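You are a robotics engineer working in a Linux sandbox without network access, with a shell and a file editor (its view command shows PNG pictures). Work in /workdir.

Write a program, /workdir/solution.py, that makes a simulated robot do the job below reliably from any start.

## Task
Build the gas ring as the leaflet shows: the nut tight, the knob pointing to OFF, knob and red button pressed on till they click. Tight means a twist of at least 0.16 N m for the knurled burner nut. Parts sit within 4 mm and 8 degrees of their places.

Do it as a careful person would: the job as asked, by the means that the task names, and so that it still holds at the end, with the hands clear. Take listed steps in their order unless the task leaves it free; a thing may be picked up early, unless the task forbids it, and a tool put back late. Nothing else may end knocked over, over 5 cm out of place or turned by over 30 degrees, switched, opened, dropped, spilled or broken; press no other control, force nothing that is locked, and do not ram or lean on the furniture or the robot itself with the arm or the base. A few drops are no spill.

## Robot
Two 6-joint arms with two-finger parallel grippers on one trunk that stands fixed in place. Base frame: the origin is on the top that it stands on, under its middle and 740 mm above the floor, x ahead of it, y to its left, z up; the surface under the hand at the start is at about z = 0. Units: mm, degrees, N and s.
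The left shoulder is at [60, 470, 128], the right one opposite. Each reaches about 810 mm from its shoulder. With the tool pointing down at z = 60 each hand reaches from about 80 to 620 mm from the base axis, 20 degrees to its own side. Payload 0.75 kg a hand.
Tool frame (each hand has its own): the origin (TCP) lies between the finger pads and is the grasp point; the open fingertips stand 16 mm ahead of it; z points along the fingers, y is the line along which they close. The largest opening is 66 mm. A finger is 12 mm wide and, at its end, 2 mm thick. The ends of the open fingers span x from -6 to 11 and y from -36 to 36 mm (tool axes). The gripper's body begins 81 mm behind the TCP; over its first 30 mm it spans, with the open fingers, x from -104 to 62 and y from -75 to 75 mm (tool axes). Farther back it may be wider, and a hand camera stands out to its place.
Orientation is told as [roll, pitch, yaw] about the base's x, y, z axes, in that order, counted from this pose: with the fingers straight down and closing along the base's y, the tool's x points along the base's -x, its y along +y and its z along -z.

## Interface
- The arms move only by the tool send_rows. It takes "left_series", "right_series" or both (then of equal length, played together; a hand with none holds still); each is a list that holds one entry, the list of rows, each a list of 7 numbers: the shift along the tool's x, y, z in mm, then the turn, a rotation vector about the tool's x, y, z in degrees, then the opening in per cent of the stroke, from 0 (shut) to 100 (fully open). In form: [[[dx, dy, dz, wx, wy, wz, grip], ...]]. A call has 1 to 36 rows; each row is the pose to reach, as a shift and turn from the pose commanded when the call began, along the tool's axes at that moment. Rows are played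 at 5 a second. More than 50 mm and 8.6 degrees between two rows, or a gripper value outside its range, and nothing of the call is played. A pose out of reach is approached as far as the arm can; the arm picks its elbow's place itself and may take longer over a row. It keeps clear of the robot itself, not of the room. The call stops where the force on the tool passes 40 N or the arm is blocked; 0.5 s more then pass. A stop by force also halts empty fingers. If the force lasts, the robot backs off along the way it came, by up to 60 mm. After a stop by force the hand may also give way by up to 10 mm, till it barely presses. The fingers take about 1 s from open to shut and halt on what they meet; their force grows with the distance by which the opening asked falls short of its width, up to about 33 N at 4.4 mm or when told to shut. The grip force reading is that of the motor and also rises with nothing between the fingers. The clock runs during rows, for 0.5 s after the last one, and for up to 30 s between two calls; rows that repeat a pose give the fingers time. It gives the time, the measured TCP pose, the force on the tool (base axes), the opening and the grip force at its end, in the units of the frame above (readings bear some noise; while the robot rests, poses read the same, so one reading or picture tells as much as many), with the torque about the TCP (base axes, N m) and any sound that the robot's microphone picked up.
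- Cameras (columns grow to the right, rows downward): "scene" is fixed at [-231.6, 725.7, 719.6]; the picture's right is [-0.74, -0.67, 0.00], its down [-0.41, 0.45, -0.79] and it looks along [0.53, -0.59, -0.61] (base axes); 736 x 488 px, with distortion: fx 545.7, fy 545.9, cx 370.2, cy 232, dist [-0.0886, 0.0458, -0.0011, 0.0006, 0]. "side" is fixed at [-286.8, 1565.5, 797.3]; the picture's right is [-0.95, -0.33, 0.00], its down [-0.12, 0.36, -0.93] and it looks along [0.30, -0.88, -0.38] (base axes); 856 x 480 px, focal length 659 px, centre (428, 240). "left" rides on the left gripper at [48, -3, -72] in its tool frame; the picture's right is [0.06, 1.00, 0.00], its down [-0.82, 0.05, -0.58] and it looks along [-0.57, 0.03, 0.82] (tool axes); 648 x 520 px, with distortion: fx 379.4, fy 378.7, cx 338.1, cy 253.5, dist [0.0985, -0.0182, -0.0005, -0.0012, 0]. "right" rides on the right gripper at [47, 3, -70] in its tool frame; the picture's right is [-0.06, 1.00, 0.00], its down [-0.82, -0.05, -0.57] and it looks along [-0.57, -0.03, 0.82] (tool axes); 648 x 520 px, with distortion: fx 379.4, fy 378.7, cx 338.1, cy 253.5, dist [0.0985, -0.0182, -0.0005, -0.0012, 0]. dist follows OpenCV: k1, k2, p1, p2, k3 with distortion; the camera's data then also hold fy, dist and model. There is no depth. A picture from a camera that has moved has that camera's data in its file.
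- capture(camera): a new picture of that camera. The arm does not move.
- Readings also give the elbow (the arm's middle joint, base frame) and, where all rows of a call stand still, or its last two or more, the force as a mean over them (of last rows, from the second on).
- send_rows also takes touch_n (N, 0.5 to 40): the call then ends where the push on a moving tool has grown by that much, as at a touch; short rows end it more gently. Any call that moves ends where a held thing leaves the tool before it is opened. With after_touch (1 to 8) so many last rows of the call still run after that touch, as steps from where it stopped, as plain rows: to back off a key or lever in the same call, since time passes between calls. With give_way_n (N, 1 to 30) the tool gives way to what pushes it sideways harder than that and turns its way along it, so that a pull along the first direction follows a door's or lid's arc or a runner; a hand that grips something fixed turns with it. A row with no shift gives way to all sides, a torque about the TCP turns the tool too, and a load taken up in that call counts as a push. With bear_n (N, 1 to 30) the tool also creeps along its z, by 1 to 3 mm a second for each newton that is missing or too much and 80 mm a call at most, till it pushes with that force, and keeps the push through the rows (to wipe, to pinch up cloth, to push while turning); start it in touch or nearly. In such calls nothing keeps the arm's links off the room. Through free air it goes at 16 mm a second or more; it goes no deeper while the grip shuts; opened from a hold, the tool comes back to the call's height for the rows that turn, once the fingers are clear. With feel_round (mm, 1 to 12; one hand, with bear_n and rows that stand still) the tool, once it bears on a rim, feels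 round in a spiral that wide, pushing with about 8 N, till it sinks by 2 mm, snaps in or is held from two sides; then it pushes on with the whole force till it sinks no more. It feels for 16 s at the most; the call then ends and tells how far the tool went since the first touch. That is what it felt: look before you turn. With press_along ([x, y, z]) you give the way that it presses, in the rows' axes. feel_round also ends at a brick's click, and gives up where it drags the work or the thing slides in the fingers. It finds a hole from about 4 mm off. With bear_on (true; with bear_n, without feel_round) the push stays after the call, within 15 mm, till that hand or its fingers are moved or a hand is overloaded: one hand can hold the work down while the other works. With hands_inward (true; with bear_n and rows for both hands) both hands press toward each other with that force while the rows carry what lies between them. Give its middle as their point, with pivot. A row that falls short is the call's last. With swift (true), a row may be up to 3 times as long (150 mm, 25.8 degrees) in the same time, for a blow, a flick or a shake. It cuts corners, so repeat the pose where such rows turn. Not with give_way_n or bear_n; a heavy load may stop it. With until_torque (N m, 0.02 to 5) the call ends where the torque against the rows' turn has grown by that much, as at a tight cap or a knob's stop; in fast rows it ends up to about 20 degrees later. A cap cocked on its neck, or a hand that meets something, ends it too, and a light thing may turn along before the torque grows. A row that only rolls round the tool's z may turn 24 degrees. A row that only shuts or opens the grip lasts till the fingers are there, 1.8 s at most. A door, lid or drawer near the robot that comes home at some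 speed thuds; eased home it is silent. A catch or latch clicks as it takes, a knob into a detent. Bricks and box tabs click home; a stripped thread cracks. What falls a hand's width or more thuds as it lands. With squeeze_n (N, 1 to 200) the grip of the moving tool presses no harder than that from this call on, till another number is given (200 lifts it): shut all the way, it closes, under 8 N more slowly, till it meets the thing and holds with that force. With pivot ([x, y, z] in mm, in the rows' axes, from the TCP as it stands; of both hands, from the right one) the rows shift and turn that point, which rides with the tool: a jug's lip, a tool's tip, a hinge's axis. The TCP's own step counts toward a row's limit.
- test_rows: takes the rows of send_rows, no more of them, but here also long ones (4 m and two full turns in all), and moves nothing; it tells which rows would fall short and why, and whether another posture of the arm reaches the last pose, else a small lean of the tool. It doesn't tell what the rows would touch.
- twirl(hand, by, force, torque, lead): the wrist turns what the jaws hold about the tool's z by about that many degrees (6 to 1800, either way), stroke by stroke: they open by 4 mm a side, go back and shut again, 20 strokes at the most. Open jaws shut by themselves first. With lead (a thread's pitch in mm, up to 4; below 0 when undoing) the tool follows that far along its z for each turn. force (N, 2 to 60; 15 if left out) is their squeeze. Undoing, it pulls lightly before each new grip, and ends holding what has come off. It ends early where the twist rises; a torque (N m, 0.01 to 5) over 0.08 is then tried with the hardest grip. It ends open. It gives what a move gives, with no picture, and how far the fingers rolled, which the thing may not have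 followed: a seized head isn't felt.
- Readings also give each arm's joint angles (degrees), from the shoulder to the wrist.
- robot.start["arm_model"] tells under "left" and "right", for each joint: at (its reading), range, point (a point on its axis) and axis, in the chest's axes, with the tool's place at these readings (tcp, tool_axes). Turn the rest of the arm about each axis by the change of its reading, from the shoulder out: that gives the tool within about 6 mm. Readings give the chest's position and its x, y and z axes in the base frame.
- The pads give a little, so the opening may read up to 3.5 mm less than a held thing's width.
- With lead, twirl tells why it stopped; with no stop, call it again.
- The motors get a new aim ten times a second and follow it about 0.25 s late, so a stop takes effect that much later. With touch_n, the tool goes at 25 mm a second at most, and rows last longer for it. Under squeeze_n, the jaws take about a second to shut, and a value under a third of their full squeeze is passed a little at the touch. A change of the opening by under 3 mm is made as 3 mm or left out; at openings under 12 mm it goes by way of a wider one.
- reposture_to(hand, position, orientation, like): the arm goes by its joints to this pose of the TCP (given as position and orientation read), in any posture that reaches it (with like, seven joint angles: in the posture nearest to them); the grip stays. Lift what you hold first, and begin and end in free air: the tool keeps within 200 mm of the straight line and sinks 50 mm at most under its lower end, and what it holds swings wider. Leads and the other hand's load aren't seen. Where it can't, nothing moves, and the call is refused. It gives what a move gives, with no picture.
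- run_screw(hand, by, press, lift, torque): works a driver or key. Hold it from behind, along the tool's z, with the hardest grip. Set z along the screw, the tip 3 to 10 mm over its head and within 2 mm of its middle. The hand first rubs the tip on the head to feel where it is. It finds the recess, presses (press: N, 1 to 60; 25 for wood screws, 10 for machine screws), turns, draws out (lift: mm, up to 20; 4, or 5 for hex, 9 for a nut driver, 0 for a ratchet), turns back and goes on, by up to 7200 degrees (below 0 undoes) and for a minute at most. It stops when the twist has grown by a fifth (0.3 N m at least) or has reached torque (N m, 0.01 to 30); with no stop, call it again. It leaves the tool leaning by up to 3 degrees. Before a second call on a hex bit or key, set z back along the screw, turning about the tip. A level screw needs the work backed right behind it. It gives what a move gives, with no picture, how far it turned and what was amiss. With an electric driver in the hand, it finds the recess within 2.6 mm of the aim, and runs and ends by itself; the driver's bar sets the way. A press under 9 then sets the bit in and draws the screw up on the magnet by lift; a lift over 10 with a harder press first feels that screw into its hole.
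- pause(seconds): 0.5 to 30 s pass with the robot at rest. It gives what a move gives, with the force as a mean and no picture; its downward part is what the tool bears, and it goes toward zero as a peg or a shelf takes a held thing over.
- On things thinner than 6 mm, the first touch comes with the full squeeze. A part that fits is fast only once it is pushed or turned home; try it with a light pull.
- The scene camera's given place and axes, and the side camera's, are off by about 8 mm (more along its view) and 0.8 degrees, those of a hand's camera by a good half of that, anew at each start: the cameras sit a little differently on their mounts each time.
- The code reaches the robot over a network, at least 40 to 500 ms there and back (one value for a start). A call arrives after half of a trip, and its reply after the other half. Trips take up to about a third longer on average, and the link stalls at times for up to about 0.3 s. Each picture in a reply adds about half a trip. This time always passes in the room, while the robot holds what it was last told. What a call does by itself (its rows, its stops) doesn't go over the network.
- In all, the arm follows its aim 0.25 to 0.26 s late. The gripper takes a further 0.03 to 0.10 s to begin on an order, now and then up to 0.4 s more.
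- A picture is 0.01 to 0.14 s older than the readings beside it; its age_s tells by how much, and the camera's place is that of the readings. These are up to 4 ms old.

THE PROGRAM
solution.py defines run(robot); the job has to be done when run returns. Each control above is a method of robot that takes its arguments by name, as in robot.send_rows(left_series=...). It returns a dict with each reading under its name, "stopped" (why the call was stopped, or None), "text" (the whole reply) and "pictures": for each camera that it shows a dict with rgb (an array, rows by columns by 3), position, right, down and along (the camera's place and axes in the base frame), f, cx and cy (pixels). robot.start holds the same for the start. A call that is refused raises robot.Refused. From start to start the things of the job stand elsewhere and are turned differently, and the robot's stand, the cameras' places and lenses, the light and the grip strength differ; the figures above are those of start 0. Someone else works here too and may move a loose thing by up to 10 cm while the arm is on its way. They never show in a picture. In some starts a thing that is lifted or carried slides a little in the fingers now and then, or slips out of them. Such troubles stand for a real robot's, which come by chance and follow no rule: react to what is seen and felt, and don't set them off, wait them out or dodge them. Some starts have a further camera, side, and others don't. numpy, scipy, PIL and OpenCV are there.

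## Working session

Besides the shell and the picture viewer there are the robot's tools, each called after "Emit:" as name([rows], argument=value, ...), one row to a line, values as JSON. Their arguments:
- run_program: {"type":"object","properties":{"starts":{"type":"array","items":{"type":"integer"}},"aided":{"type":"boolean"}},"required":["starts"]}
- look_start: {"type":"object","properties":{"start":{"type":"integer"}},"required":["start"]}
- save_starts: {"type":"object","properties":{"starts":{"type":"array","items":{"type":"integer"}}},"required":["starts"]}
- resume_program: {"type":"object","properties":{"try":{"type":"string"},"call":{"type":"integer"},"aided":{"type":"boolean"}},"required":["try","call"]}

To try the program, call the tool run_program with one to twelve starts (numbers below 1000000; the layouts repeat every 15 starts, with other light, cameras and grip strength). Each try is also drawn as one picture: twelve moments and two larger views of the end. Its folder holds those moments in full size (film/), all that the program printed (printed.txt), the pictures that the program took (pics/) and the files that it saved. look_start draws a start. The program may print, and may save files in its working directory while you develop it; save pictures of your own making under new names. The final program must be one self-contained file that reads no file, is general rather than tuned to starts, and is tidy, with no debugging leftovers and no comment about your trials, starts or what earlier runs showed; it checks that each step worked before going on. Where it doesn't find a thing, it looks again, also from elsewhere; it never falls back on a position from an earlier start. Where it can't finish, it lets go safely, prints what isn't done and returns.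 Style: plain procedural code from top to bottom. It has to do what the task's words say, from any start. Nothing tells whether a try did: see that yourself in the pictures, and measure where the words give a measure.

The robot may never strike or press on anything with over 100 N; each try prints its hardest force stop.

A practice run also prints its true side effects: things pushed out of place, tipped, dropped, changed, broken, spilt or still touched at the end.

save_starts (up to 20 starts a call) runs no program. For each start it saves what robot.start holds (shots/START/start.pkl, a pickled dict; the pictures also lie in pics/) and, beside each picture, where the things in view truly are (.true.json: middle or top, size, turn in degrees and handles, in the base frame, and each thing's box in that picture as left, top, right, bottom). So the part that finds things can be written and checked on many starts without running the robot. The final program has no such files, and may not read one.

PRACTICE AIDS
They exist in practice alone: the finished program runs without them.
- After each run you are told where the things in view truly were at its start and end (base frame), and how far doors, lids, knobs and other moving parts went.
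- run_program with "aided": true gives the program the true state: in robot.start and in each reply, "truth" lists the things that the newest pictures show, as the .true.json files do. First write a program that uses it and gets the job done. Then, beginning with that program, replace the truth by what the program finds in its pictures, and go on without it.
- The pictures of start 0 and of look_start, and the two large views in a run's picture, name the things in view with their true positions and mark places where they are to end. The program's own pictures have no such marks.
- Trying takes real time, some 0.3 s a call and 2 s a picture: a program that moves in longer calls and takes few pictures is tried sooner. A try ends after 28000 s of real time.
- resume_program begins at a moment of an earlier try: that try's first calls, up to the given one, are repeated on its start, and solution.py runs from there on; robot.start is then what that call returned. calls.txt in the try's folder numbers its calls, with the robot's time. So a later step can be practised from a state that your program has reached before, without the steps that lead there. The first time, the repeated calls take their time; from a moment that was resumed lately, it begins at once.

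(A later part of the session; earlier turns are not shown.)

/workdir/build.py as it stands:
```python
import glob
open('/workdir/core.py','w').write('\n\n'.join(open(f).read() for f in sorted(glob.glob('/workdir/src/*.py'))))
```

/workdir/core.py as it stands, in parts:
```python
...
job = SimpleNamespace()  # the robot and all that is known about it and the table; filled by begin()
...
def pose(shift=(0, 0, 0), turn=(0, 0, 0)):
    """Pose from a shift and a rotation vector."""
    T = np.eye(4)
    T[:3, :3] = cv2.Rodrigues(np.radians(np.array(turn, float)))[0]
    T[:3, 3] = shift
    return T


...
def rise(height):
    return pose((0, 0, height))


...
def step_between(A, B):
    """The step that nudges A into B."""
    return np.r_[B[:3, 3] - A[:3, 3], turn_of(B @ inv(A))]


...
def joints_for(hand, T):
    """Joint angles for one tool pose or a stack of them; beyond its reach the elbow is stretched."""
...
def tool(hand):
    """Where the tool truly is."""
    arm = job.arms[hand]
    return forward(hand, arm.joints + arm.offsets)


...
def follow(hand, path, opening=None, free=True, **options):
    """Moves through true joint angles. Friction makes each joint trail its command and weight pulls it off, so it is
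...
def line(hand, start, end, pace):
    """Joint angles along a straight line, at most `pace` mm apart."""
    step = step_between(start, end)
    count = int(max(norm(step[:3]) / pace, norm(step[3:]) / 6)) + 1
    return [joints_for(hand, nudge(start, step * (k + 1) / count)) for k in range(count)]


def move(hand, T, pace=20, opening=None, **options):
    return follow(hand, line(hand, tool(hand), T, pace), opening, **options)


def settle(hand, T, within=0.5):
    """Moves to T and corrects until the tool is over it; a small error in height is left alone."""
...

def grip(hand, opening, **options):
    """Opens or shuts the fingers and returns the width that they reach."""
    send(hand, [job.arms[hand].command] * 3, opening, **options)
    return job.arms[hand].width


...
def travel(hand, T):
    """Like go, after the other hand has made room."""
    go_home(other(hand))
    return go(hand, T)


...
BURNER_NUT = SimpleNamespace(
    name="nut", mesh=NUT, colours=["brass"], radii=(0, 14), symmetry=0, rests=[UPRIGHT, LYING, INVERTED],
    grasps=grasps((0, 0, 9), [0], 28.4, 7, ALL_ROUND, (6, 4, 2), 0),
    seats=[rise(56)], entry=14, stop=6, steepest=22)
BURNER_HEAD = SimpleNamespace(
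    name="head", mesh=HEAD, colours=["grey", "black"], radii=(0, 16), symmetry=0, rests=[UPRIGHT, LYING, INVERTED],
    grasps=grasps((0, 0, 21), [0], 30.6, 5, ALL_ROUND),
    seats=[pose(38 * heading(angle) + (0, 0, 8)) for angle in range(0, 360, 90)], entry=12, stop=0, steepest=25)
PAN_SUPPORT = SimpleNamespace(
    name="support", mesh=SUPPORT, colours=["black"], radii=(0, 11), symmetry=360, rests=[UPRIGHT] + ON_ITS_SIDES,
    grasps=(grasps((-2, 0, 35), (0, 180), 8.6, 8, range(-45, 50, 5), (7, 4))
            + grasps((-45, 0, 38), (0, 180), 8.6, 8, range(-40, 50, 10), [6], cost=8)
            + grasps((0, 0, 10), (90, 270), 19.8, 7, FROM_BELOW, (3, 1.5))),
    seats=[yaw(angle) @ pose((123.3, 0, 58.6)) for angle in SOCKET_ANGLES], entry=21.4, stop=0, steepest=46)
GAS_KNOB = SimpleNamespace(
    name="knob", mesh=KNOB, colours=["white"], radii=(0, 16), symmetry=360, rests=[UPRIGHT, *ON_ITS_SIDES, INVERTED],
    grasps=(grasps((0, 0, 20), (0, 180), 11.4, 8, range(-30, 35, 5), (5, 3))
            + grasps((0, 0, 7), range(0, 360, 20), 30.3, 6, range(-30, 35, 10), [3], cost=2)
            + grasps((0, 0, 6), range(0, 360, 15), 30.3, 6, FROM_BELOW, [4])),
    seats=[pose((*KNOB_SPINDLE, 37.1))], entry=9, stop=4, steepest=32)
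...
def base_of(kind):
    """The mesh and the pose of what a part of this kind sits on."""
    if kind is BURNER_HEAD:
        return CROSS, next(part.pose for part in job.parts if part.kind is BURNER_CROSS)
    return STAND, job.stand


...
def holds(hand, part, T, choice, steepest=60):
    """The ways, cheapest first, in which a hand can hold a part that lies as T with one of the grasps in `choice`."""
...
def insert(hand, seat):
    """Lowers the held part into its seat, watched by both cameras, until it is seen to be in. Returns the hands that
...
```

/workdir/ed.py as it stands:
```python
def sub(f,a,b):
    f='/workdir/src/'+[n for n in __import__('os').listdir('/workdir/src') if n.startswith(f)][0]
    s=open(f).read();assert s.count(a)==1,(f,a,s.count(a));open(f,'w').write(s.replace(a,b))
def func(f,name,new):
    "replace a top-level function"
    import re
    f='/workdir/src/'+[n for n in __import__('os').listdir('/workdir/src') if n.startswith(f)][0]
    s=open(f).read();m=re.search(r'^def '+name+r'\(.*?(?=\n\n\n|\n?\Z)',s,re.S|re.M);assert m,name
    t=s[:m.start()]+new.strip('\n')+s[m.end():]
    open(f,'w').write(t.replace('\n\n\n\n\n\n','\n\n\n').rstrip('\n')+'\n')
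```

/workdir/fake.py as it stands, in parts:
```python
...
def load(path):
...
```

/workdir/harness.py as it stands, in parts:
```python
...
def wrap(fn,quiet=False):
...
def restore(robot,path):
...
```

View /workdir/runs/030_start27/film.png

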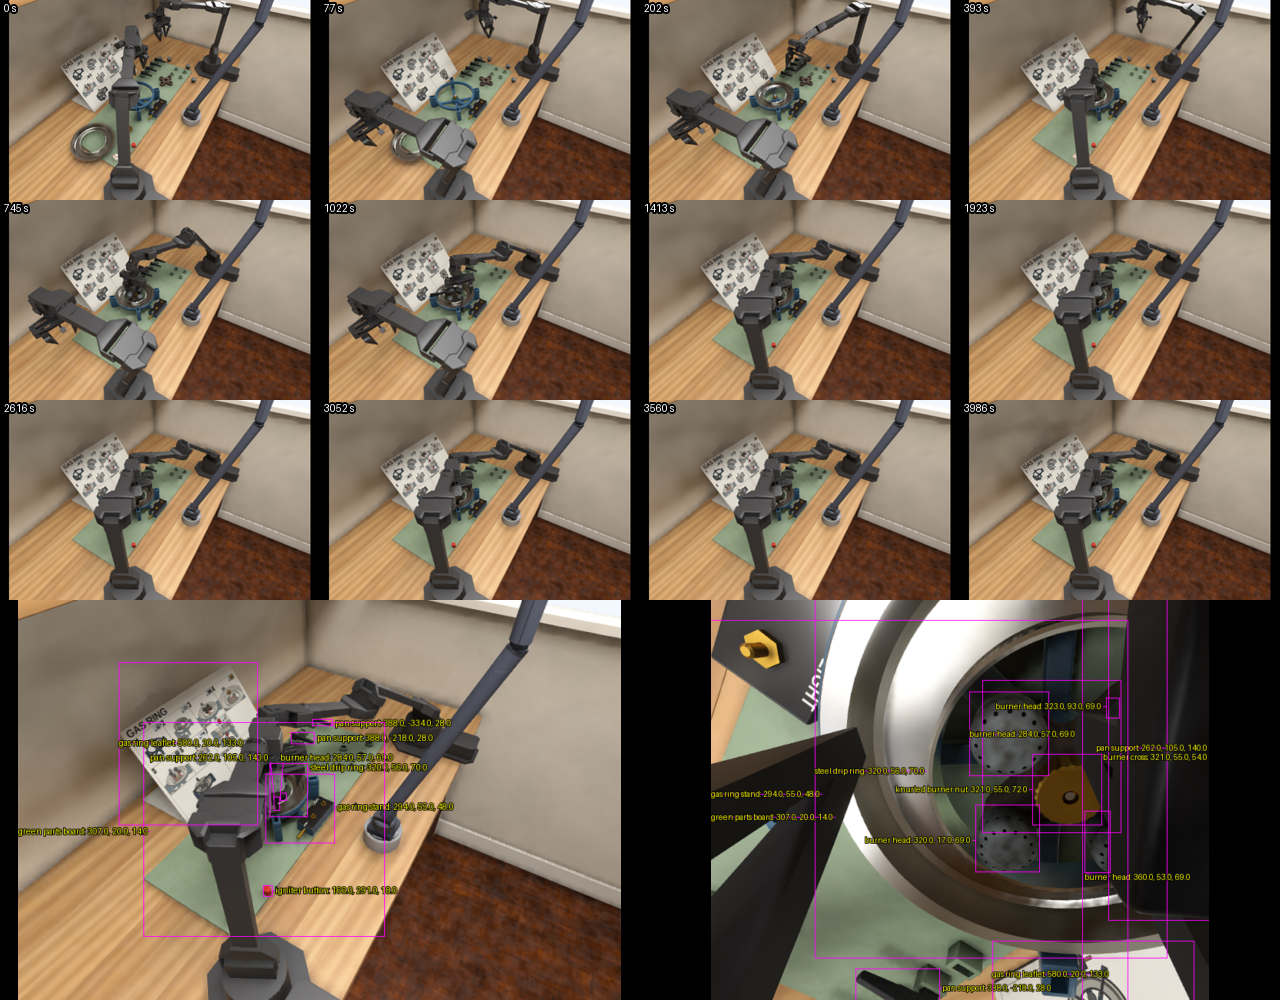

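```bash
cd /workdir && export OMP_NUM_THREADS=1 && cat > t27.py <<'E'
import pickle,glob,numpy as np,re,sys
np.set_printoptions(precision=1,suppress=True,linewidth=200)
for run in sorted(glob.glob('runs/0[23][07]_start*')):
    if not glob.glob(run+'/rec.pkl') or not glob.glob(run+'/log.txt'): continue
    R=pickle.load(open(run+'/rec.pkl','rb'));L={c:(n,kw,r) for c,n,kw,r in R['log']}
    part=None
    for l in open(run+'/log.txt'):
        m=re.search(r'inspect (\w+)',l)
        if m: part=m.group(1)
        m=re.match(r'\[(\d+)\] plan (.*)',l)
        if m: plan=m.group(2)
        m=re.match(r'\[(\d+)\] (over|mouth|felt) (.*)',l)
        if m and part=='support':
            c=int(m.group(1));n,kw,r=L[c];h='left' if 'left_series' in kw else 'right'
            j=np.array(r[h+'_joint angles'])
            if j[3]<52 or m.group(2)=='felt': print(run[5:],plan,h,'elbow',j[3],m.group(2),m.group(3)[:70])
E
python t27.py | head -70
```

```text
027_start16 direct right 11.95 48.56 right elbow 46.3 over [-0.6 0.4 23.7 0.2 0.2 -0. ] F [-5.9 -8.6 -0.4] w 8.20
027_start16 direct right 11.95 48.56 right elbow 47.4 mouth [-0.4 2.5 21.5 0.7 -0.5 0.4] F [-1.5 1.6 13. ] w 8.20
027_start16 direct right 11.95 48.56 right elbow 49.7 felt [-1.6 1.6 2.1 0.4 -0.2 0.2] F [-2.5 -3.9 3.4] w 8.20
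027_start20 direct right 8.37 43.45 right elbow 34.5 over [ 0.3 -0.2 23.3 0. 0.1 0. ] F [ 6.7 11.4 0.4] w 8.10
027_start20 direct right 8.37 43.45 right elbow 38.1 mouth [ 0.5 -0.5 13.2 0.2 -0.1 -0.1] F [ 7.1 12.1 0.3] w 8.10
027_start20 direct right 9.01 42.94 right elbow 48.1 over [-0.3 -0. 25.3 0.1 -0.2 0.1] F [ 0. -0.1 -3.6] w 8.10
027_start20 direct right 9.01 42.94 right elbow 49.2 mouth [-1.4 1. 19. 0.3 -0. 0.2] F [-4.7 -9.3 2.1] w 8.10
027_start20 direct right 9.01 42.94 right elbow 53.4 felt [-1.3 -0.7 -0.9 0.8 0.3 0. ] F [2.6 4. 1.5] w 8.10
027_start20 direct right 2.58 6.67 right elbow 50.2 over [ 0.2 -0. 22.8 0.2 0.2 0. ] F [9.1 7.7 1. ] w 8.40
027_start20 direct right 2.58 6.67 right elbow 51.8 mouth [ 0.1 0. 19.4 0.3 -0.4 -0.1] F [5.7 5.3 3.1] w 8.40
027_start20 direct right 2.58 6.67 right elbow 59.6 felt [-1.6 1.1 3.5 1.7 -2.6 -0.6] F [-2.6 -5.7 -3.6] w 8.40
027_start21 direct right 10.41 43.28 right elbow 47.6 over [ 1.1 1.4 23.4 0.2 -0.1 -0.3] F [-2.2 -4. -1.1] w 8.30
027_start21 direct right 10.41 43.28 right elbow 48.2 mouth [-0.8 1.3 20. 0.2 0.1 0. ] F [0.6 0.8 3. ] w 8.30
027_start21 direct right 10.41 43.28 right elbow 53.2 felt [-1.4 0.2 -0.7 1.5 1.1 -0. ] F [2.5 2.9 1.9] w 8.30
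027_start21 direct right 2.60 6.50 right elbow 50.2 over [ 1.7 1.4 26.1 0.3 -0.4 -0.3] F [-7.3 -6.3 -2.8] w 8.30
027_start22 direct right 14.10 43.90 right elbow 39.0 over [ 0.1 0.2 24.6 -0. 0.1 0.1] F [-3.7 -6.3 -0.9] w 8.20
027_start22 direct right 14.10 43.90 right elbow 40.6 mouth [-0.2 1.7 19.2 0.3 -0. 0.1] F [4.6 9.8 2.3] w 8.20
027_start22 direct right 14.10 43.90 right elbow 50.7 felt [ 0.1 0.3 -0.2 3.4 -0.2 -0.1] F [-3.8 -4.4 -0.7] w 8.20
027_start28 direct right 5.95 43.59 right elbow 59.4 felt [-0.97 0.68 -0.5 0.2 0.45 0.11] F [1.2 0.6 5.3] w 8.20
027_start29 direct right 8.89 44.34 right elbow 50.9 over [-0.5 1.2 28.8 0.1 -0.1 0.3] F [-3. -6. -1.5] w 8.20
027_start29 direct right 8.89 44.34 right elbow 57.4 felt [ 3. -0.3 -1.7 1. -1.1 0.1] F [-1.6 -2.5 -0.4] w 8.20
027_start29 direct right 11.56 38.48 right elbow 46.5 over [ 0.2 0.3 22.6 -0.1 -0.1 -0.2] F [ 5.2 10. 0. ] w 8.20
027_start29 direct right 11.56 38.48 right elbow 47.7 mouth [ 0.8 0.8 20.5 0.3 -0.1 -0.3] F [4.5 7.4 1.7] w 8.20
027_start29 direct right 11.56 38.48 right elbow 57.7 felt [ 0. -0.1 -0. 4.2 -0.6 0. ] F [-1.4 -4.3 3.3] w 8.20
027_start29 direct right 2.88 6.62 right elbow 51.6 over [-0.4 -0.3 23.4 -0. 0.1 -0. ] F [-5.9 -6.1 -2.4] w 8.20
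030_start27 20 right 10.85 48.27 right elbow 45.8 over [-0.5 0.3 24. 0.2 0.1 0.2] F [-2.8 -7.2 -1.5] w 8.30
030_start27 20 right 10.85 48.27 right elbow 47.9 mouth [ 0.3 -0.2 13.8 0.3 -0.2 0.2] F [1.9 3.7 2.2] w 8.30
030_start27 inf right 22.67 43.41 right elbow 37.1 over [ 0.2 0.9 26.1 0.3 -0.3 0.2] F [-4.1 -8.4 -3.8] w 8.30
030_start27 inf right 22.67 43.41 right elbow 38.8 mouth [-0.6 2.2 19.7 0.3 -0. -0.4] F [-1.8 -4. -3.5] w 8.30
030_start27 inf right 22.67 43.41 right elbow 41.9 felt [ 3.7 -2.4 -14.5 2.9 1.3 3.5] F [-3.7 -7. 1.1] w 8.30
030_start27 inf right 22.67 43.41 right elbow 16.1 over [-10.9 -24.9 9.6 -0.8 0.3 -0.2] F [ 1.3 6.4 -2. ] w 8.30
030_start27 inf right 22.67 43.41 right elbow 14.3 mouth [-10.2 -26. -14.6 -2.6 1.2 -0.2] F [-1.2 -2.4 -0.3] w 8.30
030_start27 20 left 7.46 20.19 left elbow 116.9 felt [-5. 3.5 17.8 0.2 -0.6 2.9] F [0.3 3.7 6.4] w 8.30
030_start27 20 left 7.46 20.19 left elbow 95.3 felt [ 6.4 -11.2 42.4 -12.3 -10.3 -0.7] F [-3.9 9.5 -5.7] w 8.30
030_start27 20 left 7.46 20.19 left elbow 95.1 felt [ 8.6 -13.1 42. -12.1 -10.9 -2.4] F [-4.8 11.2 -5.3] w 8.30
030_start27 20 left 7.46 20.19 left elbow 95.1 felt [ 9.4 -14. 41.9 -12.3 -10.9 -2.6] F [-5.2 14.1 -8.1] w 8.30
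030_start27 20 left 7.46 20.19 left elbow 95.1 felt [ 9.4 -14.2 42.2 -12.2 -10.7 -2.6] F [-5. 13. -7.3] w 8.30
030_start30 20 right 8.89 38.19 right elbow 48.4 over [-0.1 -1.6 21.4 -0.3 0.4 -0.3] F [ 4.3 7.1 -1.4] w 8.20
030_start30 20 right 8.89 38.19 right elbow 49.5 mouth [ 1.2 0.3 18.8 0.2 -0.2 0. ] F [ 4. 8.8 -0.9] w 8.20
030_start30 20 right 6.78 38.70 right elbow 50.2 over [-0.5 -0.4 22.5 -0.2 0.1 0.1] F [ 0.6 0.8 -4.2] w 8.20
030_start30 20 right 6.78 38.70 right elbow 51.5 mouth [-0.2 -0.1 17.9 0.1 -0.1 -0.1] F [5.1 8. 0.2] w 8.20
030_start32 20 right 9.38 43.50 right elbow 50.4 over [-0.1 0.1 22.5 0.2 -0.1 0. ] F [ 5.9 9.4 -1. ] w 8.10
030_start32 20 right 9.38 43.50 right elbow 51.2 mouth [ 0.7 0.3 18.8 0.5 -0.2 0.1] F [-1.9 -2.9 8.9] w 8.10
030_start32 20 right 9.56 43.95 right elbow 45.8 over [-0. -0.5 24.2 -0.2 -0.1 -0.2] F [ 3.4 4.5 -3.1] w 8.10
030_start32 20 right 9.56 43.95 right elbow 47.4 mouth [ 0.2 0.1 16.4 0.2 -0. -0. ] F [-0.5 -1.1 0.1] w 8.10
030_start32 20 right 3.05 6.01 right elbow 50.4 over [-0.2 0.9 23.2 0.3 0. 0.2] F [7.5 7.7 1.7] w 8.10
030_start33 20 right 9.18 43.71 right elbow 48.5 over [-0. 0.1 24.3 0.1 -0.1 -0.1] F [ 6.2 10. -0.7] w 8.30
030_start33 20 right 9.18 43.71 right elbow 48.8 mouth [-0.7 0.4 15.1 -0.2 -0. 0.3] F [0.5 0.3 1.9] w 8.30
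030_start33 20 right 2.19 6.57 right elbow 50.8 over [ 0.6 -0.2 24.4 -0. -0.2 0.1] F [8.5 6.8 0.5] w 8.30
030_start34 20 right 9.58 43.08 right elbow 51.9 over [-0.2 0.2 24.9 0.2 0. 0. ] F [ 4. 6.8 -1.9] w 8.40
030_start34 20 right 7.57 43.34 right elbow 48.7 over [-0.1 0.4 24.9 0. -0.1 0.2] F [ 4.6 9.1 -1.4] w 8.40
030_start34 20 right 7.57 43.34 right elbow 50.4 mouth [ 0.1 1. 20.2 0.4 -0.1 -0.2] F [5.3 8. 1.7] w 8.40
030_start34 20 right 7.57 43.34 right elbow 59.6 felt [-0.9 -0.1 1. 3.9 -1. -0. ] F [-1.4 -0.3 -2.1] w 8.40
030_start34 20 right 1.66 6.88 right elbow 51.9 over [ 0.1 -0.2 22.6 0.2 0.3 -0.1] F [7.1 7.2 0.1] w 8.40
030_start38 20 right 1.41 7.05 right elbow 50.9 over [ 0.5 0.8 23.4 0.1 0.1 0. ] F [-6.2 -6.4 -3.5] w 8.40
030_start38 20 right 6.13 43.33 right elbow 49.2 over [ 0.5 0.6 26.1 0.2 0. -0. ] F [-5.4 -9.1 -3.8] w 8.40
030_start38 20 right 6.13 43.33 right elbow 51.4 mouth [ 0.6 0.2 13.9 0.1 -0. 0.1] F [ 0.4 -0.2 1. ] w 8.40
030_start38 20 right 8.79 43.31 right elbow 51.0 over [ 0.6 0.9 23. 0. -0.1 -0.2] F [ 4.6 7.7 -1.8] w 8.40
030_start38 20 right 8.79 43.31 right elbow 51.6 mouth [ 1. 2.2 21.4 0.7 0.4 -0.2] F [3.4 2. 9.7] w 8.40
030_start38 20 right 8.79 43.31 right elbow 57.5 felt [-0.6 -1. -0.8 2.1 0.7 0.3] F [ 0.2 -0.9 2.1] w 8.40
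030_start39 20 right 7.39 43.92 right elbow 56.7 felt [ 0.5 2. -0. 0.5 -0.8 0.1] F [-3.9 -4.6 5.2] w 8.20
030_start39 20 right 10.07 43.65 right elbow 46.6 over [ 0.3 -0.6 16.7 -0.5 0.3 -0.2] F [0. 0.2 0.8] w 8.20
030_start39 20 right 10.07 43.65 right elbow 47.7 mouth [-0.8 -0.5 11.5 -0.2 0.3 0.2] F [ 3.7 8.3 -1.6] w 8.20
030_start39 20 right 2.73 6.41 right elbow 46.6 over [ 0. 0. 23. 0. 0.2 0. ] F [7.2 7.1 0.9] w 8.20
030_start39 20 right 2.73 6.41 right elbow 48.2 mouth [-0.4 0.4 15.6 0.1 0.1 -0.2] F [6. 7.4 0.7] w 8.20
030_start41 20 right 7.56 43.30 right elbow 50.6 over [-0.8 -1.3 23.5 -0. 0. 0.1] F [ 6.6 9.7 -1.3] w 8.20
030_start41 20 right 7.56 43.30 right elbow 50.6 mouth [-0.1 -0.5 12.7 -0.4 0.2 0.3] F [-0.6 0.1 0.8] w 8.20
030_start41 20 right 1.79 6.96 right elbow 48.9 over [ 0.4 -0.2 24.8 0.3 -0.2 -0.3] F [7.6 8. 0.7] w 8.20
030_start41 20 right 1.79 6.96 right elbow 50.5 mouth [ 0.4 0.1 12.5 0.1 0.1 -0.1] F [0.5 0.9 1.3] w 8.20
```

```bash
cd /workdir && export OMP_NUM_THREADS=1 && for s in 30 33 38 34 41; do echo == $s; grep -m1 -B5 -A4 "^Setback" runs/030_start$s/log.txt | cut -c1-260; done; cat > t28.py <<'E'
import glob,re,numpy as np,sys,collections
np.set_printoptions(precision=2,suppress=True,linewidth=200)
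D=collections.defaultdict(list)
for run in sorted(sum((glob.glob(f'runs/{p}_start*/log.txt') for p in sys.argv[1:]),[])):
    part=None
    for l in open(run):
        m=re.search(r'inspect (\w+)',l)
        if m: part=m.group(1)
        if ' sight ' in l:
            g=re.findall(r'\[([^\]]*)\]',l.split('miss')[0]);a,n=[np.array(x.split(),float) for x in g[-2:]];k=len(g[1].split(','))
            D[part,'part'].append(a[:k]@n[:k]/(n[:k].sum()+5))
            if len(a)>k: D[part,'base'].append(a[k:]@n[k:]/(n[k:].sum()+5))
for k,v in D.items(): print(k,len(v),np.sort(v)[:6],np.median(v).round(2))
E
python t28.py 030 029 028
```

```text
== 30
[222] down [-1. -0.5 6.7 -0.3 0.2 0.2] F [-1.2 0.3 2.9] w 27.30
[224] sight [60, 61] [ -1.1 0.1 -0.3 0.1 -13.8 0. ] [ 0.45 0.65 -0.1 ] [ 0.13 0.43 -0.06 -0.08 -0.12 0.09] [0.81 0.73 0.86 0.72] [252 56 175 209] miss [ 0.7 1.7 9.8 11.3 -7.4 -0. ]
      truth 332 2 81 yaw -169.0 tilt 10 | mine [331.4   4.9  81.5] 58.8 13.5
[230] sight [62, 63] [-1.3 0.7 3.1 -3.4 3.9 -1.3] [0.26 0.34 0.33] [-0.98 -0.54 0.64 0.04 -0.14 -0.42] [0.8 0.57 0.74 0.72] [142 115 243 230] miss [ 0.7 3.2 5.7 9.7 -2.4 0.3]
      truth 332 3 78 yaw -165.0 tilt 0 | mine [331.3   6.   78.2] 58.8 10.1
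Setback: the nut is not seen to sit in its place.
[240]#64 inspect nut [326.6 5.6 71.3] 3.67 0.77 0.89
[240]#65 inspect nut [326.6 5.6 71.3] 3.67 0.77 0.89
      truth 332 3 78 yaw -165.0 tilt 0 | mine [331.    4.5  79.3] 59.4 3.7
[246]#66 nut [ 0.8 1.9 59.7]
== 33
[363] down [ 0.88 -0.71 0.99 0.2 -0.2 -0.18] F [-2.6 -0.9 10.1] w 29.10
[365] sight [83, 84] [ -0.8 -0.1 -1.2 0.4 -18.1 0.2] [-0.3 -0.21 0.14] [-0.9 -0.8 0.1 0. 0.1 -1.8] [0.96 0.52 0.7 0.83] [168 46 182 236] miss [-5.8 -1.3 3.1 -2.7 17.6 -0. ]
      truth 368 22 69 yaw -97.0 tilt 1 | mine [365.   21.2  71.5] -170.3 17.6
[371] sight [85, 86] [0.5 0.2 1.5 1.2 8.4 0.9] [ 0.37 -0.39 0.04] [ 0.96 -0.6 -0.12 0.03 -0.03 -0.26] [0.82 0.66 0.95 0.89] [116 76 457 235] miss [-3.5 0.2 1.5 0.2 9.7 -0.1]
      truth 368 21 69 yaw -97.0 tilt 0 | mine [365.9  21.2  70.3] -170.5 9.4
Setback: the head is not seen to sit in its place.
[380]#87 inspect head [363.6 23.7 54.8] 3.22 0.86 0.66
[380]#88 inspect head [363.6 23.7 54.8] 3.22 0.86 0.66
      truth 368 21 69 yaw -97.0 tilt 0 | mine [366.   22.   71.8] -171.1 3.2
checkpoint 4 call 380
== 38
[238] down [12.2 10.9 8.3 -0.1 0.8 -0. ] F [ 0.8 -1. 1.2] w 27.40
[240] sight [66, 67] [ 0.8 0.2 -0. -0.2 -11.1 -0.1] [ 0.4 1. -0.6] [ 0.03 0.5 -0.75 -0.02 -0.02 -0.2 ] [0.82 0.68 0.64 0.52] [267 73 154 344] miss [13. 12.4 9.8 10.1 -3.9 0.2]
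      truth 342 31 82 yaw 165.0 tilt 12 | mine [342.3  31.3  80.9] 59.7 10.8
[246] sight [68, 69] [-7.8 -0.1 5.5 0.3 7.9 -0.5] [0.5 1.1 0. ] [ 0.06 0.16 0.49 0.1 -0.09 0.04] [0.88 0.88 0.69 0.54] [165 105 395 348] miss [14.2 14.6 -0.3 3.1 0.1 0. ]
      truth 343 34 72 yaw 165.0 tilt 0 | mine [344.2  34.7  72.2] 60.4 3.2
Setback: the nut is not seen to sit in its place.
[250] renewed left [-0.1 -1.2 -0.4 -0.3 0.5 -0.3] 377.40
[257]#70 inspect nut [338.8 33.1 63.4] 2.92 0.85 0.83
[257]#71 inspect nut [338.8 33.1 63.4] 2.92 0.85 0.83
      truth 343 34 72 yaw 165.0 tilt 0 | mine [345.   34.   71.4] 65.4 2.9
== 34
[144]#40 inspect cross [ 230.5 -177.7 8.9] 0.31 0.85 0.87
[144]#41 inspect cross [ 230.5 -177.7 8.9] 0.31 0.85 0.87
      truth 232 -175 18 yaw -90.0 tilt 0 | mine [ 231.5 -176.8   18.9] 89.9 0.3
[144] plan 20 right 0.43 4.75
[147]#42 before grip [ 7.9 -6.2 -0.5 -0.5 0.1 2.6] 0.28 0.08
Setback: the cross is not where it was.
[154]#43 not found cross [ 230.6 -177.6 18.9]
[154]#44 not found cross [ 230.6 -177.6 18.9]
[169]#48 inspect cross [ 274.8 -144.2 9. ] 0.47 0.85 0.88
[169]#49 inspect cross [ 274.8 -144.2 9. ] 0.47 0.85 0.88
== 41
[339]#75 inspect head [ 174.4 -155.8 9.4] 1.09 0.93 0.80
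[339]#76 inspect head [ 174.4 -155.8 9.4] 1.09 0.93 0.80
      truth 176 -155 25 yaw -30.0 tilt 0 | mine [ 175.7 -155.3   26.4] -1.2 1.1
[339] plan 20 right 1.22 18.94
[342]#77 before grip [ 0.58 0.73 -0. -0.01 0.01 0.03] 0.12 -0.00
Setback: the head is not where it was.
[350]#78 not found head [ 174.1 -155.8 26.4]
[350]#79 not found head [ 174.1 -155.8 26.4]
[365]#83 inspect head [ 243.7 -218.8 42.2] 178.34 0.74 0.81
[365]#84 inspect head [ 243.7 -218.8 42.2] 178.34 0.74 0.81
('knob', 'part') 35 [0.81 0.81 0.83 0.83 0.85 0.87] 0.89
('knob', 'base') 35 [0.33 0.37 0.38 0.68 0.7  0.7 ] 0.75
('button', 'part') 32 [0.8  0.84 0.84 0.84 0.85 0.86] 0.91
('button', 'base') 32 [0.64 0.65 0.67 0.67 0.67 0.67] 0.74
('support', 'part') 167 [0.72 0.73 0.74 0.75 0.77 0.77] 0.87
('support', 'base') 165 [0.53 0.55 0.58 0.58 0.58 0.59] 0.74
('drip', 'part') 32 [0.79 0.8  0.8  0.8  0.8  0.8 ] 0.83
('drip', 'base') 32 [0.55 0.61 0.62 0.62 0.63 0.63] 0.66
('cross', 'part') 32 [0.6  0.63 0.63 0.64 0.64 0.64] 0.7
('cross', 'base') 32 [0.57 0.59 0.6  0.6  0.61 0.62] 0.66
('nut', 'part') 47 [0.68 0.69 0.7  0.71 0.72 0.73] 0.78
('nut', 'base') 47 [0.52 0.53 0.55 0.55 0.58 0.58] 0.72
('head', 'part') 129 [0.6  0.65 0.7  0.71 0.71 0.72] 0.84
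('head', 'base') 128 [0.49 0.52 0.57 0.58 0.59 0.59] 0.76
```

```bash
cd /workdir && for s in 38 30; do echo == $s; sed -n '/checkpoint 2 /,/checkpoint 3 /p' runs/030_start$s/log.txt | grep -v "renewed\|inspect" | cut -c1-230 | head -24; done; grep -h -A14 "inspect nut" runs/030_start{32,33,34,39,41,27}/log.txt | grep "mouth\|felt\|over" | cut -c1-150
```

```text
== 38
checkpoint 2 call 176
      truth 148 237 13 yaw 96.0 tilt 33 | mine [149.1 237.3  12.6] -7.4 34.8
[185] plan 20 left 2.45 15.68
[189]#54 before grip [-3. 0.1 4. 0.1 0.9 -0.2] 0.89 0.89
[192]#55 before grip [-0.06 -0.2 -0.14 -0.21 0.23 -0.83] 0.91 0.75
[195] grip 27.60 [ 0.3 -0.77 -0.77 0.18 -0.01 -0.13]
[205] sight [56, 57] [-2.6 0.2 4. -0.1 -2.4 -0.1] [0.92 0.62 0.11] [ 1.1 0.1 0.3 0.1 -0.1 0.2] [0.75 0.65 0.76 0.46] [265 74 165 344] miss [-0.3 3.5 32.4 2.2 -0.2 0. ]
      truth 329 21 104 yaw 161.0 tilt 1 | mine [329.5  22.9 104.7] 60.0 2.3
[212] sight [58, 59] [-0.2 0.3 0.8 -0.1 1.6 0.1] [ 0.59 0.51 -0.44] [-0.01 -0.22 -0.42 0.01 -0.02 -0.19] [0.76 0.73 0.7 0.49] [266 74 99 343] miss [-1. -0.1 22.4 -1.2 0.8 -0. ]
      truth 328 19 95 yaw 161.0 tilt 1 | mine [329.   19.6  93.9] 59.9 1.5
[215] over [ 0.5 0.4 17.3 0.2 -0.1 -0.1] F [ 3.6 -4.7 -3.1] w 27.60
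[216] mouth [-0.8 -2.6 14. -0.5 0.1 0. ] F [ 0.7 1.8 11.2] w 27.40
   [217 send_rows] the left tool went since the first touch: [7.2, 4.3, 0.9]
[217] felt [ 6.1 1.7 14.8 -0.5 0.5 -0.4] F [-5.2 6.5 7.1] w 27.40
[219] sight [60, 61] [ 0.4 0.1 0.1 -0.3 -6.4 -0.1] [ 0.36 0.4 -0.35] [-0.11 0.06 -0.59 0.06 0. -0.05] [0.83 0.72 0.75 0.51] [218 74 152 347] miss [ 6.9 2.7 15.5 5.1 -2.5 0. ]
      truth 336 21 88 yaw 164.0 tilt 9 | mine [336.4  21.6  86.9] 59.5 5.8
[222] sight [62, 63] [ 0.15 0.16 -0.26 -0.8 0.1 -0.27] [ 0.81 0.63 -0.13] [-0.06 -0.14 0.43 0.25 -0.01 0.28] [0.82 0.77 0.85 0.45] [212 74 196 369] miss [10.6 2. 22.6 5.3 -2.7 0. ]
      truth 339 20 96 yaw 164.0 tilt 9 | mine [340.   20.7  95. ] 59.7 6.2
[228] sight [64, 65] [-0.3 0.1 0.4 0.7 -2.6 0.2] [ 0.59 0.73 -0.46] [ 0.06 0.1 -0.63 0.03 0.01 -0.18] [0.92 0.65 0.72 0.46] [214 75 105 341] miss [ 0.2 -0.1 23.9 1.8 -2.5 -0. ]
      truth 329 18 96 yaw 164.0 tilt 3 | mine [329.7  19.6  95.3] 60.0 3.1
[235] over [ 0.5 0.4 17.5 -0. 0.3 -0.1] F [ 1.7 -1.4 -2.8] w 27.40
[236] mouth [ 0.7 -3.3 14.1 -0.8 0.3 0.3] F [ 2.2 1.8 12.7] w 27.40
   [237 send_rows] the left tool went since the first touch: [11.9, 14.2, -5.9]
[237] felt [12.5 11.3 8. 0. 0.5 -0.1] F [-1.6 1.8 -0.7] w 27.40
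== 30
checkpoint 2 call 182
      truth 180 240 16 yaw 83.0 tilt 0 | mine [179.4 242.1  16.5] 5.9 0.9
[191] plan 20 left 1.36 10.92
[194]#54 before grip [ 0.4 -0.2 -1.9 -0.7 -1.1 -0. ] 0.81 0.95
[197]#55 before grip [-0.6 0.1 1.1 -0. 0.9 -0.2] 0.69 0.92
[200] grip 27.70 [ 0.28 0.91 -0.43 -0.19 0.07 -0.03]
[210] sight [56, 57] [ 0.2 0.36 -0.04 -0.78 0.38 -0.22] [0.7 0.25 0.59] [ 0.3 0.8 1.5 -0. -0.1 0.4] [0.71 0.68 0.8 0.73] [259 63 225 220] miss [-1.5 -1.1 34. 0.6 1.5 -0. ]
      truth 332 1 107 yaw -174.0 tilt 2 | mine [330.1   3.1 107.6] 58.3 1.5
[214] sight [58, 59] [-0.1 0.3 0.8 -0.5 1.6 -0.1] [ 0.55 -0.18 0.76] [-0. 0.1 1.9 0.1 -0.1 -0. ] [0.76 0.72 0.81 0.74] [256 64 226 219] miss [ 0.4 -1.5 23.9 -1.9 0.4 0. ]
      truth 333 1 98 yaw -174.0 tilt 1 | mine [332.    3.   97.8] 58.5 1.8
[220] over [-0.3 -0.1 16.9 0.1 0. 0.2] F [-4.4 5.8 -1.8] w 27.70
[221] mouth [-0.8 -0.8 9.2 -0.3 0.3 0.3] F [-2.8 -0.7 2.3] w 27.30
[222] down [-1. -0.5 6.7 -0.3 0.2 0.2] F [-1.2 0.3 2.9] w 27.30
[224] sight [60, 61] [ -1.1 0.1 -0.3 0.1 -13.8 0. ] [ 0.45 0.65 -0.1 ] [ 0.13 0.43 -0.06 -0.08 -0.12 0.09] [0.81 0.73 0.86 0.72] [252 56 175 209] miss [ 0.7 1.7 9.8 11.3 -7.4 -0. ]
      truth 332 2 81 yaw -169.0 tilt 10 | mine [331.4   4.9  81.5] 58.8 13.5
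[230] sight [62, 63] [-1.3 0.7 3.1 -3.4 3.9 -1.3] [0.26 0.34 0.33] [-0.98 -0.54 0.64 0.04 -0.14 -0.42] [0.8 0.57 0.74 0.72] [142 115 243 230] miss [ 0.7 3.2 5.7 9.7 -2.4 0.3]
      truth 332 3 78 yaw -165.0 tilt 0 | mine [331.3   6.   78.2] 58.8 10.1
Setback: the nut is not seen to sit in its place.
      truth 332 3 78 yaw -165.0 tilt 0 | mine [331.    4.5  79.3] 59.4 3.7
[246]#66 nut [ 0.8 1.9 59.7]
      truth 332 3 78 yaw -165.0 tilt 0 | mine [331.5   5.7  75.7] 59.4 3.6
[252] stroke False 0 149.09
[255]#67 nut [-0.1 1.2 62.1]
      truth 332 3 77 yaw -102.0 tilt 0 | mine [330.6   5.1  78.1] 59.4 3.7
[220] over [-0.5 -0.8 15.2 -0.1 0. 0. ] F [ 5.1 -8.1 0.4] w 27.30
[221] mouth [ 0.2 -0.3 6.1 -0.2 0.1 -0.1] F [ 1.5 -4.8 5.6] w 27.30
[224] over [-0.2 0. 16.8 -0. -0.2 0.4] F [-3.2 7.1 -1.5] w 27.20
[225] mouth [-0.5 -1.3 14.2 -0.4 -0.1 0. ] F [ 1. -0.8 16.3] w 27.20
[226] felt [-0.2 0.6 5.4 0.1 0.4 -0.4] F [ 1.2 -0.7 6.6] w 27.20
[244] over [ 0.2 0.1 16.2 -0.2 -0. 0.1] F [-3.7 7.8 -0.8] w 27.40
[245] mouth [ 0.5 -0.3 7.2 -0.2 -0. 0.1] F [ 0.4 -0.6 1.7] w 27.40
[222] over [ 0.5 -0.1 16.9 -0.1 0.1 -0.1] F [ 1.4 -1.1 -2.7] w 28.00
[223] mouth [ 1.3 -1.4 13.1 -0.5 -0.3 0.1] F [ 1. -1.6 12.9] w 28.00
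[224] felt [-0.1 0.1 4.2 0.2 -0.1 0.2] F [-0.5 0.6 7.8] w 28.00
[223] over [-1.7 1. 15.5 0.2 0.4 -0.2] F [-5. 6.9 -2.6] w 27.30
[224] mouth [ 0.8 -1.1 8.1 0.1 -0.2 0.3] F [ 0.7 -1. 1.8] w 27.30
[221] over [-0.4 -0.8 15.7 -0.1 0.1 -0. ] F [-0.5 0.3 0.9] w 28.10
[222] mouth [-0.2 -0.2 6.6 0.2 0.3 -0.1] F [-1.3 -1.7 3.2] w 28.10
```

```bash
cd /workdir && export OMP_NUM_THREADS=1 && python - <<'E'
from ed import *
sub('3','''def grip(hand, opening, **options):''','''def arrive_from_above(hand, T, within):
    """Comes straight down to T, again and again until the tool ends right over it; friction then acts in the joints
    as it will on the way further down. Returns whether it has come near."""
    for attempt in range(6):
        path = line(hand, tool(hand), rise(7) @ T, 6) + [joints_for(hand, rise(height) @ T) for height in (7, 4, 2, 0)]
        if not follow(hand, path)["done"]:
            return False
        miss = step_between(T, tool(hand))
        if norm(miss[:2]) < within * (1 + attempt / 4) and abs(miss[2]) < 2.5:
            return True
    return norm(miss[:2]) < 3


def grip(hand, opening, **options):''')
E
python build.py; cat > solution.py <<'E'
import sys
sys.path.insert(0,'/workdir')
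from harness import *
import core
from core import *
def go_(robot):
    restore(robot,'030_start38/ck_2')
    rng=np.random.default_rng(0)
    cases=[]
    for hand,kind,seat in [('left',BURNER_NUT,0),('left',GAS_KNOB,0),('right',BURNER_HEAD,1),('right',PAN_SUPPORT,2),('right',PAN_SUPPORT,3),('right',PAN_SUPPORT,0)]:
        part=next(p for p in job.parts if p.kind is kind)
        h=holds(hand,part,base_of(kind)[1]@kind.seats[seat],kind.grasps,kind.steepest)[0]
        T=rise(45)@h.pose@h.grasp.pose
        if not travel(hand,rise(20)@T): print('no way');continue
        print(hand,kind.name,T[:3,3],joints_for(hand,T))
        for k in range(8):
            G=pose(np.r_[rng.normal(0,1.5,2),0])@T;c=robot.calls
            move(hand,rise(25)@G,8)
            if k%2: 
                move(hand,rise(10)@G,6);G=pose(np.r_[rng.normal(0,.6,2),0])@G;arrive_from_above(hand,rise(2.5)@G,0.4)
            else:
                settle(hand,rise(10)@G,1.0);G=pose(np.r_[rng.normal(0,.6,2),0])@G;settle(hand,rise(2.5)@G,0.4)
            a=step_between(G,tool(hand))[:3]
            move(hand,rise(-3)@G,3,free=False);b=step_between(G,tool(hand))[:3]
            print('  ','new' if k%2 else 'old',robot.calls-c,a,b,round(norm(b[:2]),1))
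run=wrap(go_,True)
E
```

```text
(no output)
```

Emit:
resume_program(try="030_start38", call=176)

```text
start 38: the program ran to its end; ended at 852 s after 367 calls; force stops 0; side effects: none; picture: runs/031_start38/film.png
truly, at the start (base frame, mm): gas ring stand middle [302.0, 20.0, 48.0], turned -90.0 degrees; steel drip ring middle [342.0, 285.0, 21.0], turned -90.0 degrees; burner cross middle [161.0, -197.0, 18.0], turned 48.0 degrees; burner head middle [126.0, -313.0, 17.0], turned -40.0 degrees; burner head middle [291.0, -379.0, 25.0], turned 51.0 degrees; burner head middle [203.0, -360.0, 25.0], turned 160.0 degrees; burner head middle [285.0, -212.0, 25.0], turned -151.0 degrees; pan support middle [388.0, -160.0, 28.0], turned 0.0 degrees; pan support middle [388.0, -218.0, 29.0], turned 0.0 degrees; pan support middle [388.0, -276.0, 29.0], turned 0.0 degrees; pan support middle [388.0, -334.0, 29.0], turned 0.0 degrees; knurled burner nut middle [148.0, 237.0, 13.0], turned 95.0 degrees; gas knob middle [147.0, 295.0, 18.0], turned -126.0 degrees; igniter button middle [197.0, 266.0, 18.0], turned -120.0 degrees; green parts board middle [307.0, 20.0, 14.0], turned -90.0 degrees; gas ring leaflet middle [574.0, 51.0, 133.0], turned -89.0 degrees
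truly, at the end (base frame, mm): gas ring stand middle [302.0, 20.0, 48.0], turned -90.0 degrees; steel drip ring middle [328.0, 20.0, 70.0], turned 33.0 degrees; burner cross middle [328.0, 20.0, 54.0], turned 0.0 degrees; burner head middle [126.0, -313.0, 17.0], turned -40.0 degrees; burner head middle [291.0, -379.0, 25.0], turned 51.0 degrees; burner head middle [203.0, -360.0, 25.0], turned 160.0 degrees; burner head middle [285.0, -212.0, 25.0], turned -151.0 degrees; pan support middle [388.0, -160.0, 28.0], turned 0.0 degrees; pan support middle [388.0, -218.0, 28.0], turned 0.0 degrees; pan support middle [388.0, -276.0, 28.0], turned 0.0 degrees; pan support middle [388.0, -334.0, 28.0], turned 0.0 degrees; knurled burner nut middle [148.0, 237.0, 13.0], turned 96.0 degrees; gas knob middle [147.0, 295.0, 18.0], turned -126.0 degrees; igniter button middle [197.0, 266.0, 18.0], turned -120.0 degrees; green parts board middle [307.0, 20.0, 14.0], turned -90.0 degrees; gas ring leaflet middle [574.0, 51.0, 133.0], turned -89.0 degrees

cpu 2 calls 367 shots 0
```

```bash
cd /workdir && grep -v renewed $(ls -d runs/*_start38 | tail -1)/log.txt | cut -c1-150
```

```text
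left nut [322.22  18.41 130.  ] [-59.86  35.3   56.32   0.    88.38 -20.18]
   old 7 [0.3  0.4  2.65] [ 1.38  0.39 -7.07] 1.4
   new 8 [-0.02 -0.16  3.7 ] [ 0.08  0.24 -5.81] 0.3
   old 10 [0.33 0.45 1.89] [-0.27  1.04 -2.99] 1.1
   new 5 [-0.05 -0.06  1.8 ] [ 0.36 -0.26 -2.13] 0.4
   old 7 [0.05 0.01 2.44] [-0.75 -0.09 -2.99] 0.8
   new 7 [0.53 0.28 2.1 ] [ 0.56 -0.4  -0.35] 0.7
   old 9 [-0.24  0.28  1.38] [-0.83 -0.43 -1.31] 0.9
   new 5 [ 0.17 -0.05  2.77] [ 0.27  0.16 -4.32] 0.3
left knob [456.12  19.16 118.13] [-56.72  40.67  54.18  26.54  69.86 117.06]
   old 9 [-0.48 -0.    2.63] [ 0.32 -0.44 -0.5 ] 0.5
   new 8 [ 0.63 -0.3   2.69] [ 1.51  1.   -3.07] 1.8
   old 8 [-0.03 -0.47  1.81] [-1.84  0.15 -4.61] 1.8
   new 5 [0.42 0.11 2.91] [-0.5   0.19 -2.46] 0.5
   old 11 [-1.05  0.85  3.21] [-0.13 -1.98 -1.13] 2.0
   new 8 [-0.45  0.24  1.03] [-0.01  0.79 -3.35] 0.8
   old 6 [-0.21 -0.21  3.32] [-0.04  0.73 -1.98] 0.7
   new 6 [0.44 0.27 4.28] [-0.56 -1.25 -6.87] 1.4
right head [322.06  54.91 130.26] [ 60.21  36.61  56.25  10.25  69.99 -32.  ]
   old 6 [0.26 0.23 2.73] [-0.13  0.52 -3.53] 0.5
   new 8 [0.1  0.11 1.27] [ 0.22 -0.19 -3.5 ] 0.3
   old 8 [0.29 0.34 2.2 ] [ 1.1  -0.66 -5.9 ] 1.3
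   new 9 [-0.41  0.61  4.22] [-0.09  0.01 -1.43] 0.1
   old 8 [-0.47 -0.3   2.34] [ 0.   -0.41 -2.9 ] 0.4
   new 7 [-0.1  -0.44  1.86] [ 0.32 -0.03 -2.04] 0.3
   old 11 [-0.35 -0.59  2.46] [ 0.62  0.27 -2.68] 0.7
   new 9 [-0.22 -1.06 -0.2 ] [ 0.85 -0.93 -2.83] 1.3
right support [405.06 102.18 155.42] [ 62.08  41.67  49.06 -13.74  51.31  21.69]
   old 6 [-0.44  0.26  1.56] [-1.17 -0.62 -4.13] 1.3
   new 4 [0.01 0.02 3.39] [ 1.1   0.59 -5.33] 1.2
   old 9 [-0.02  0.44  1.21] [ 1.1  -0.38 -2.32] 1.2
   new 7 [-0.25 -0.34  2.1 ] [ 0.32  0.77 -1.31] 0.8
   old 12 [ 0.18 -0.09  1.8 ] [ 0.85 -0.15 -4.13] 0.9
   new 7 [0.28 0.   4.03] [-0.58 -0.44 -4.9 ] 0.7
   old 10 [-0.1  -0.97  3.86] [-0.45 -0.08 -3.14] 0.5
   new 7 [0.07 0.01 0.28] [ 0.84 -0.43 -1.77] 0.9
right support [242.01  97.74 150.84] [58.92 42.66 50.38 44.59 78.26 97.54]
   old 8 [-0.36 -0.54  2.45] [-0.26 -0.81 -1.13] 0.8
   new 6 [0.27 0.07 2.7 ] [-0.74 -0.65 -6.44] 1.0
   old 5 [ 0.48 -0.27  3.16] [ 0.28 -0.57 -1.1 ] 0.6
   new 7 [-0.49  0.26  2.78] [-0.97  0.15 -2.29] 1.0
   old 7 [0.22 0.46 2.65] [-0.02  0.79 -1.57] 0.8
   new 6 [ 0.23 -0.1   1.91] [-0.53 -0.13 -4.25] 0.5
   old 4 [ 0.25 -0.23  2.89] [ 1.04  0.69 -3.63] 1.2
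   new 7 [-0.18  0.08  0.37] [-0.33  0.28  0.06] 0.4
right support [239.04 -65.7  155.6 ] [66.11 17.01 81.05 -0.   81.95 20.8 ]
   old 5 [-0.41  0.01  3.16] [-0.25  0.4  -2.33] 0.5
   new 5 [ 0.34 -0.19  2.9 ] [ 0.19  0.21 -3.6 ] 0.3
   old 10 [0.43 0.76 2.17] [ 0.07  1.15 -2.78] 1.1
   new 4 [ 0.25 -0.13  4.23] [ 0.32 -1.04 -3.83] 1.1
   old 5 [-0.23  0.03  2.72] [ 0.1  -0.2  -3.04] 0.2
   new 4 [ 0.09 -0.    2.76] [ 0.17 -0.32 -1.92] 0.4
   old 8 [ 0.17 -0.18  2.77] [-1.19  1.3  -2.39] 1.8
   new 6 [-0.08  0.1   2.68] [-0.13  0.19 -1.25] 0.2
```

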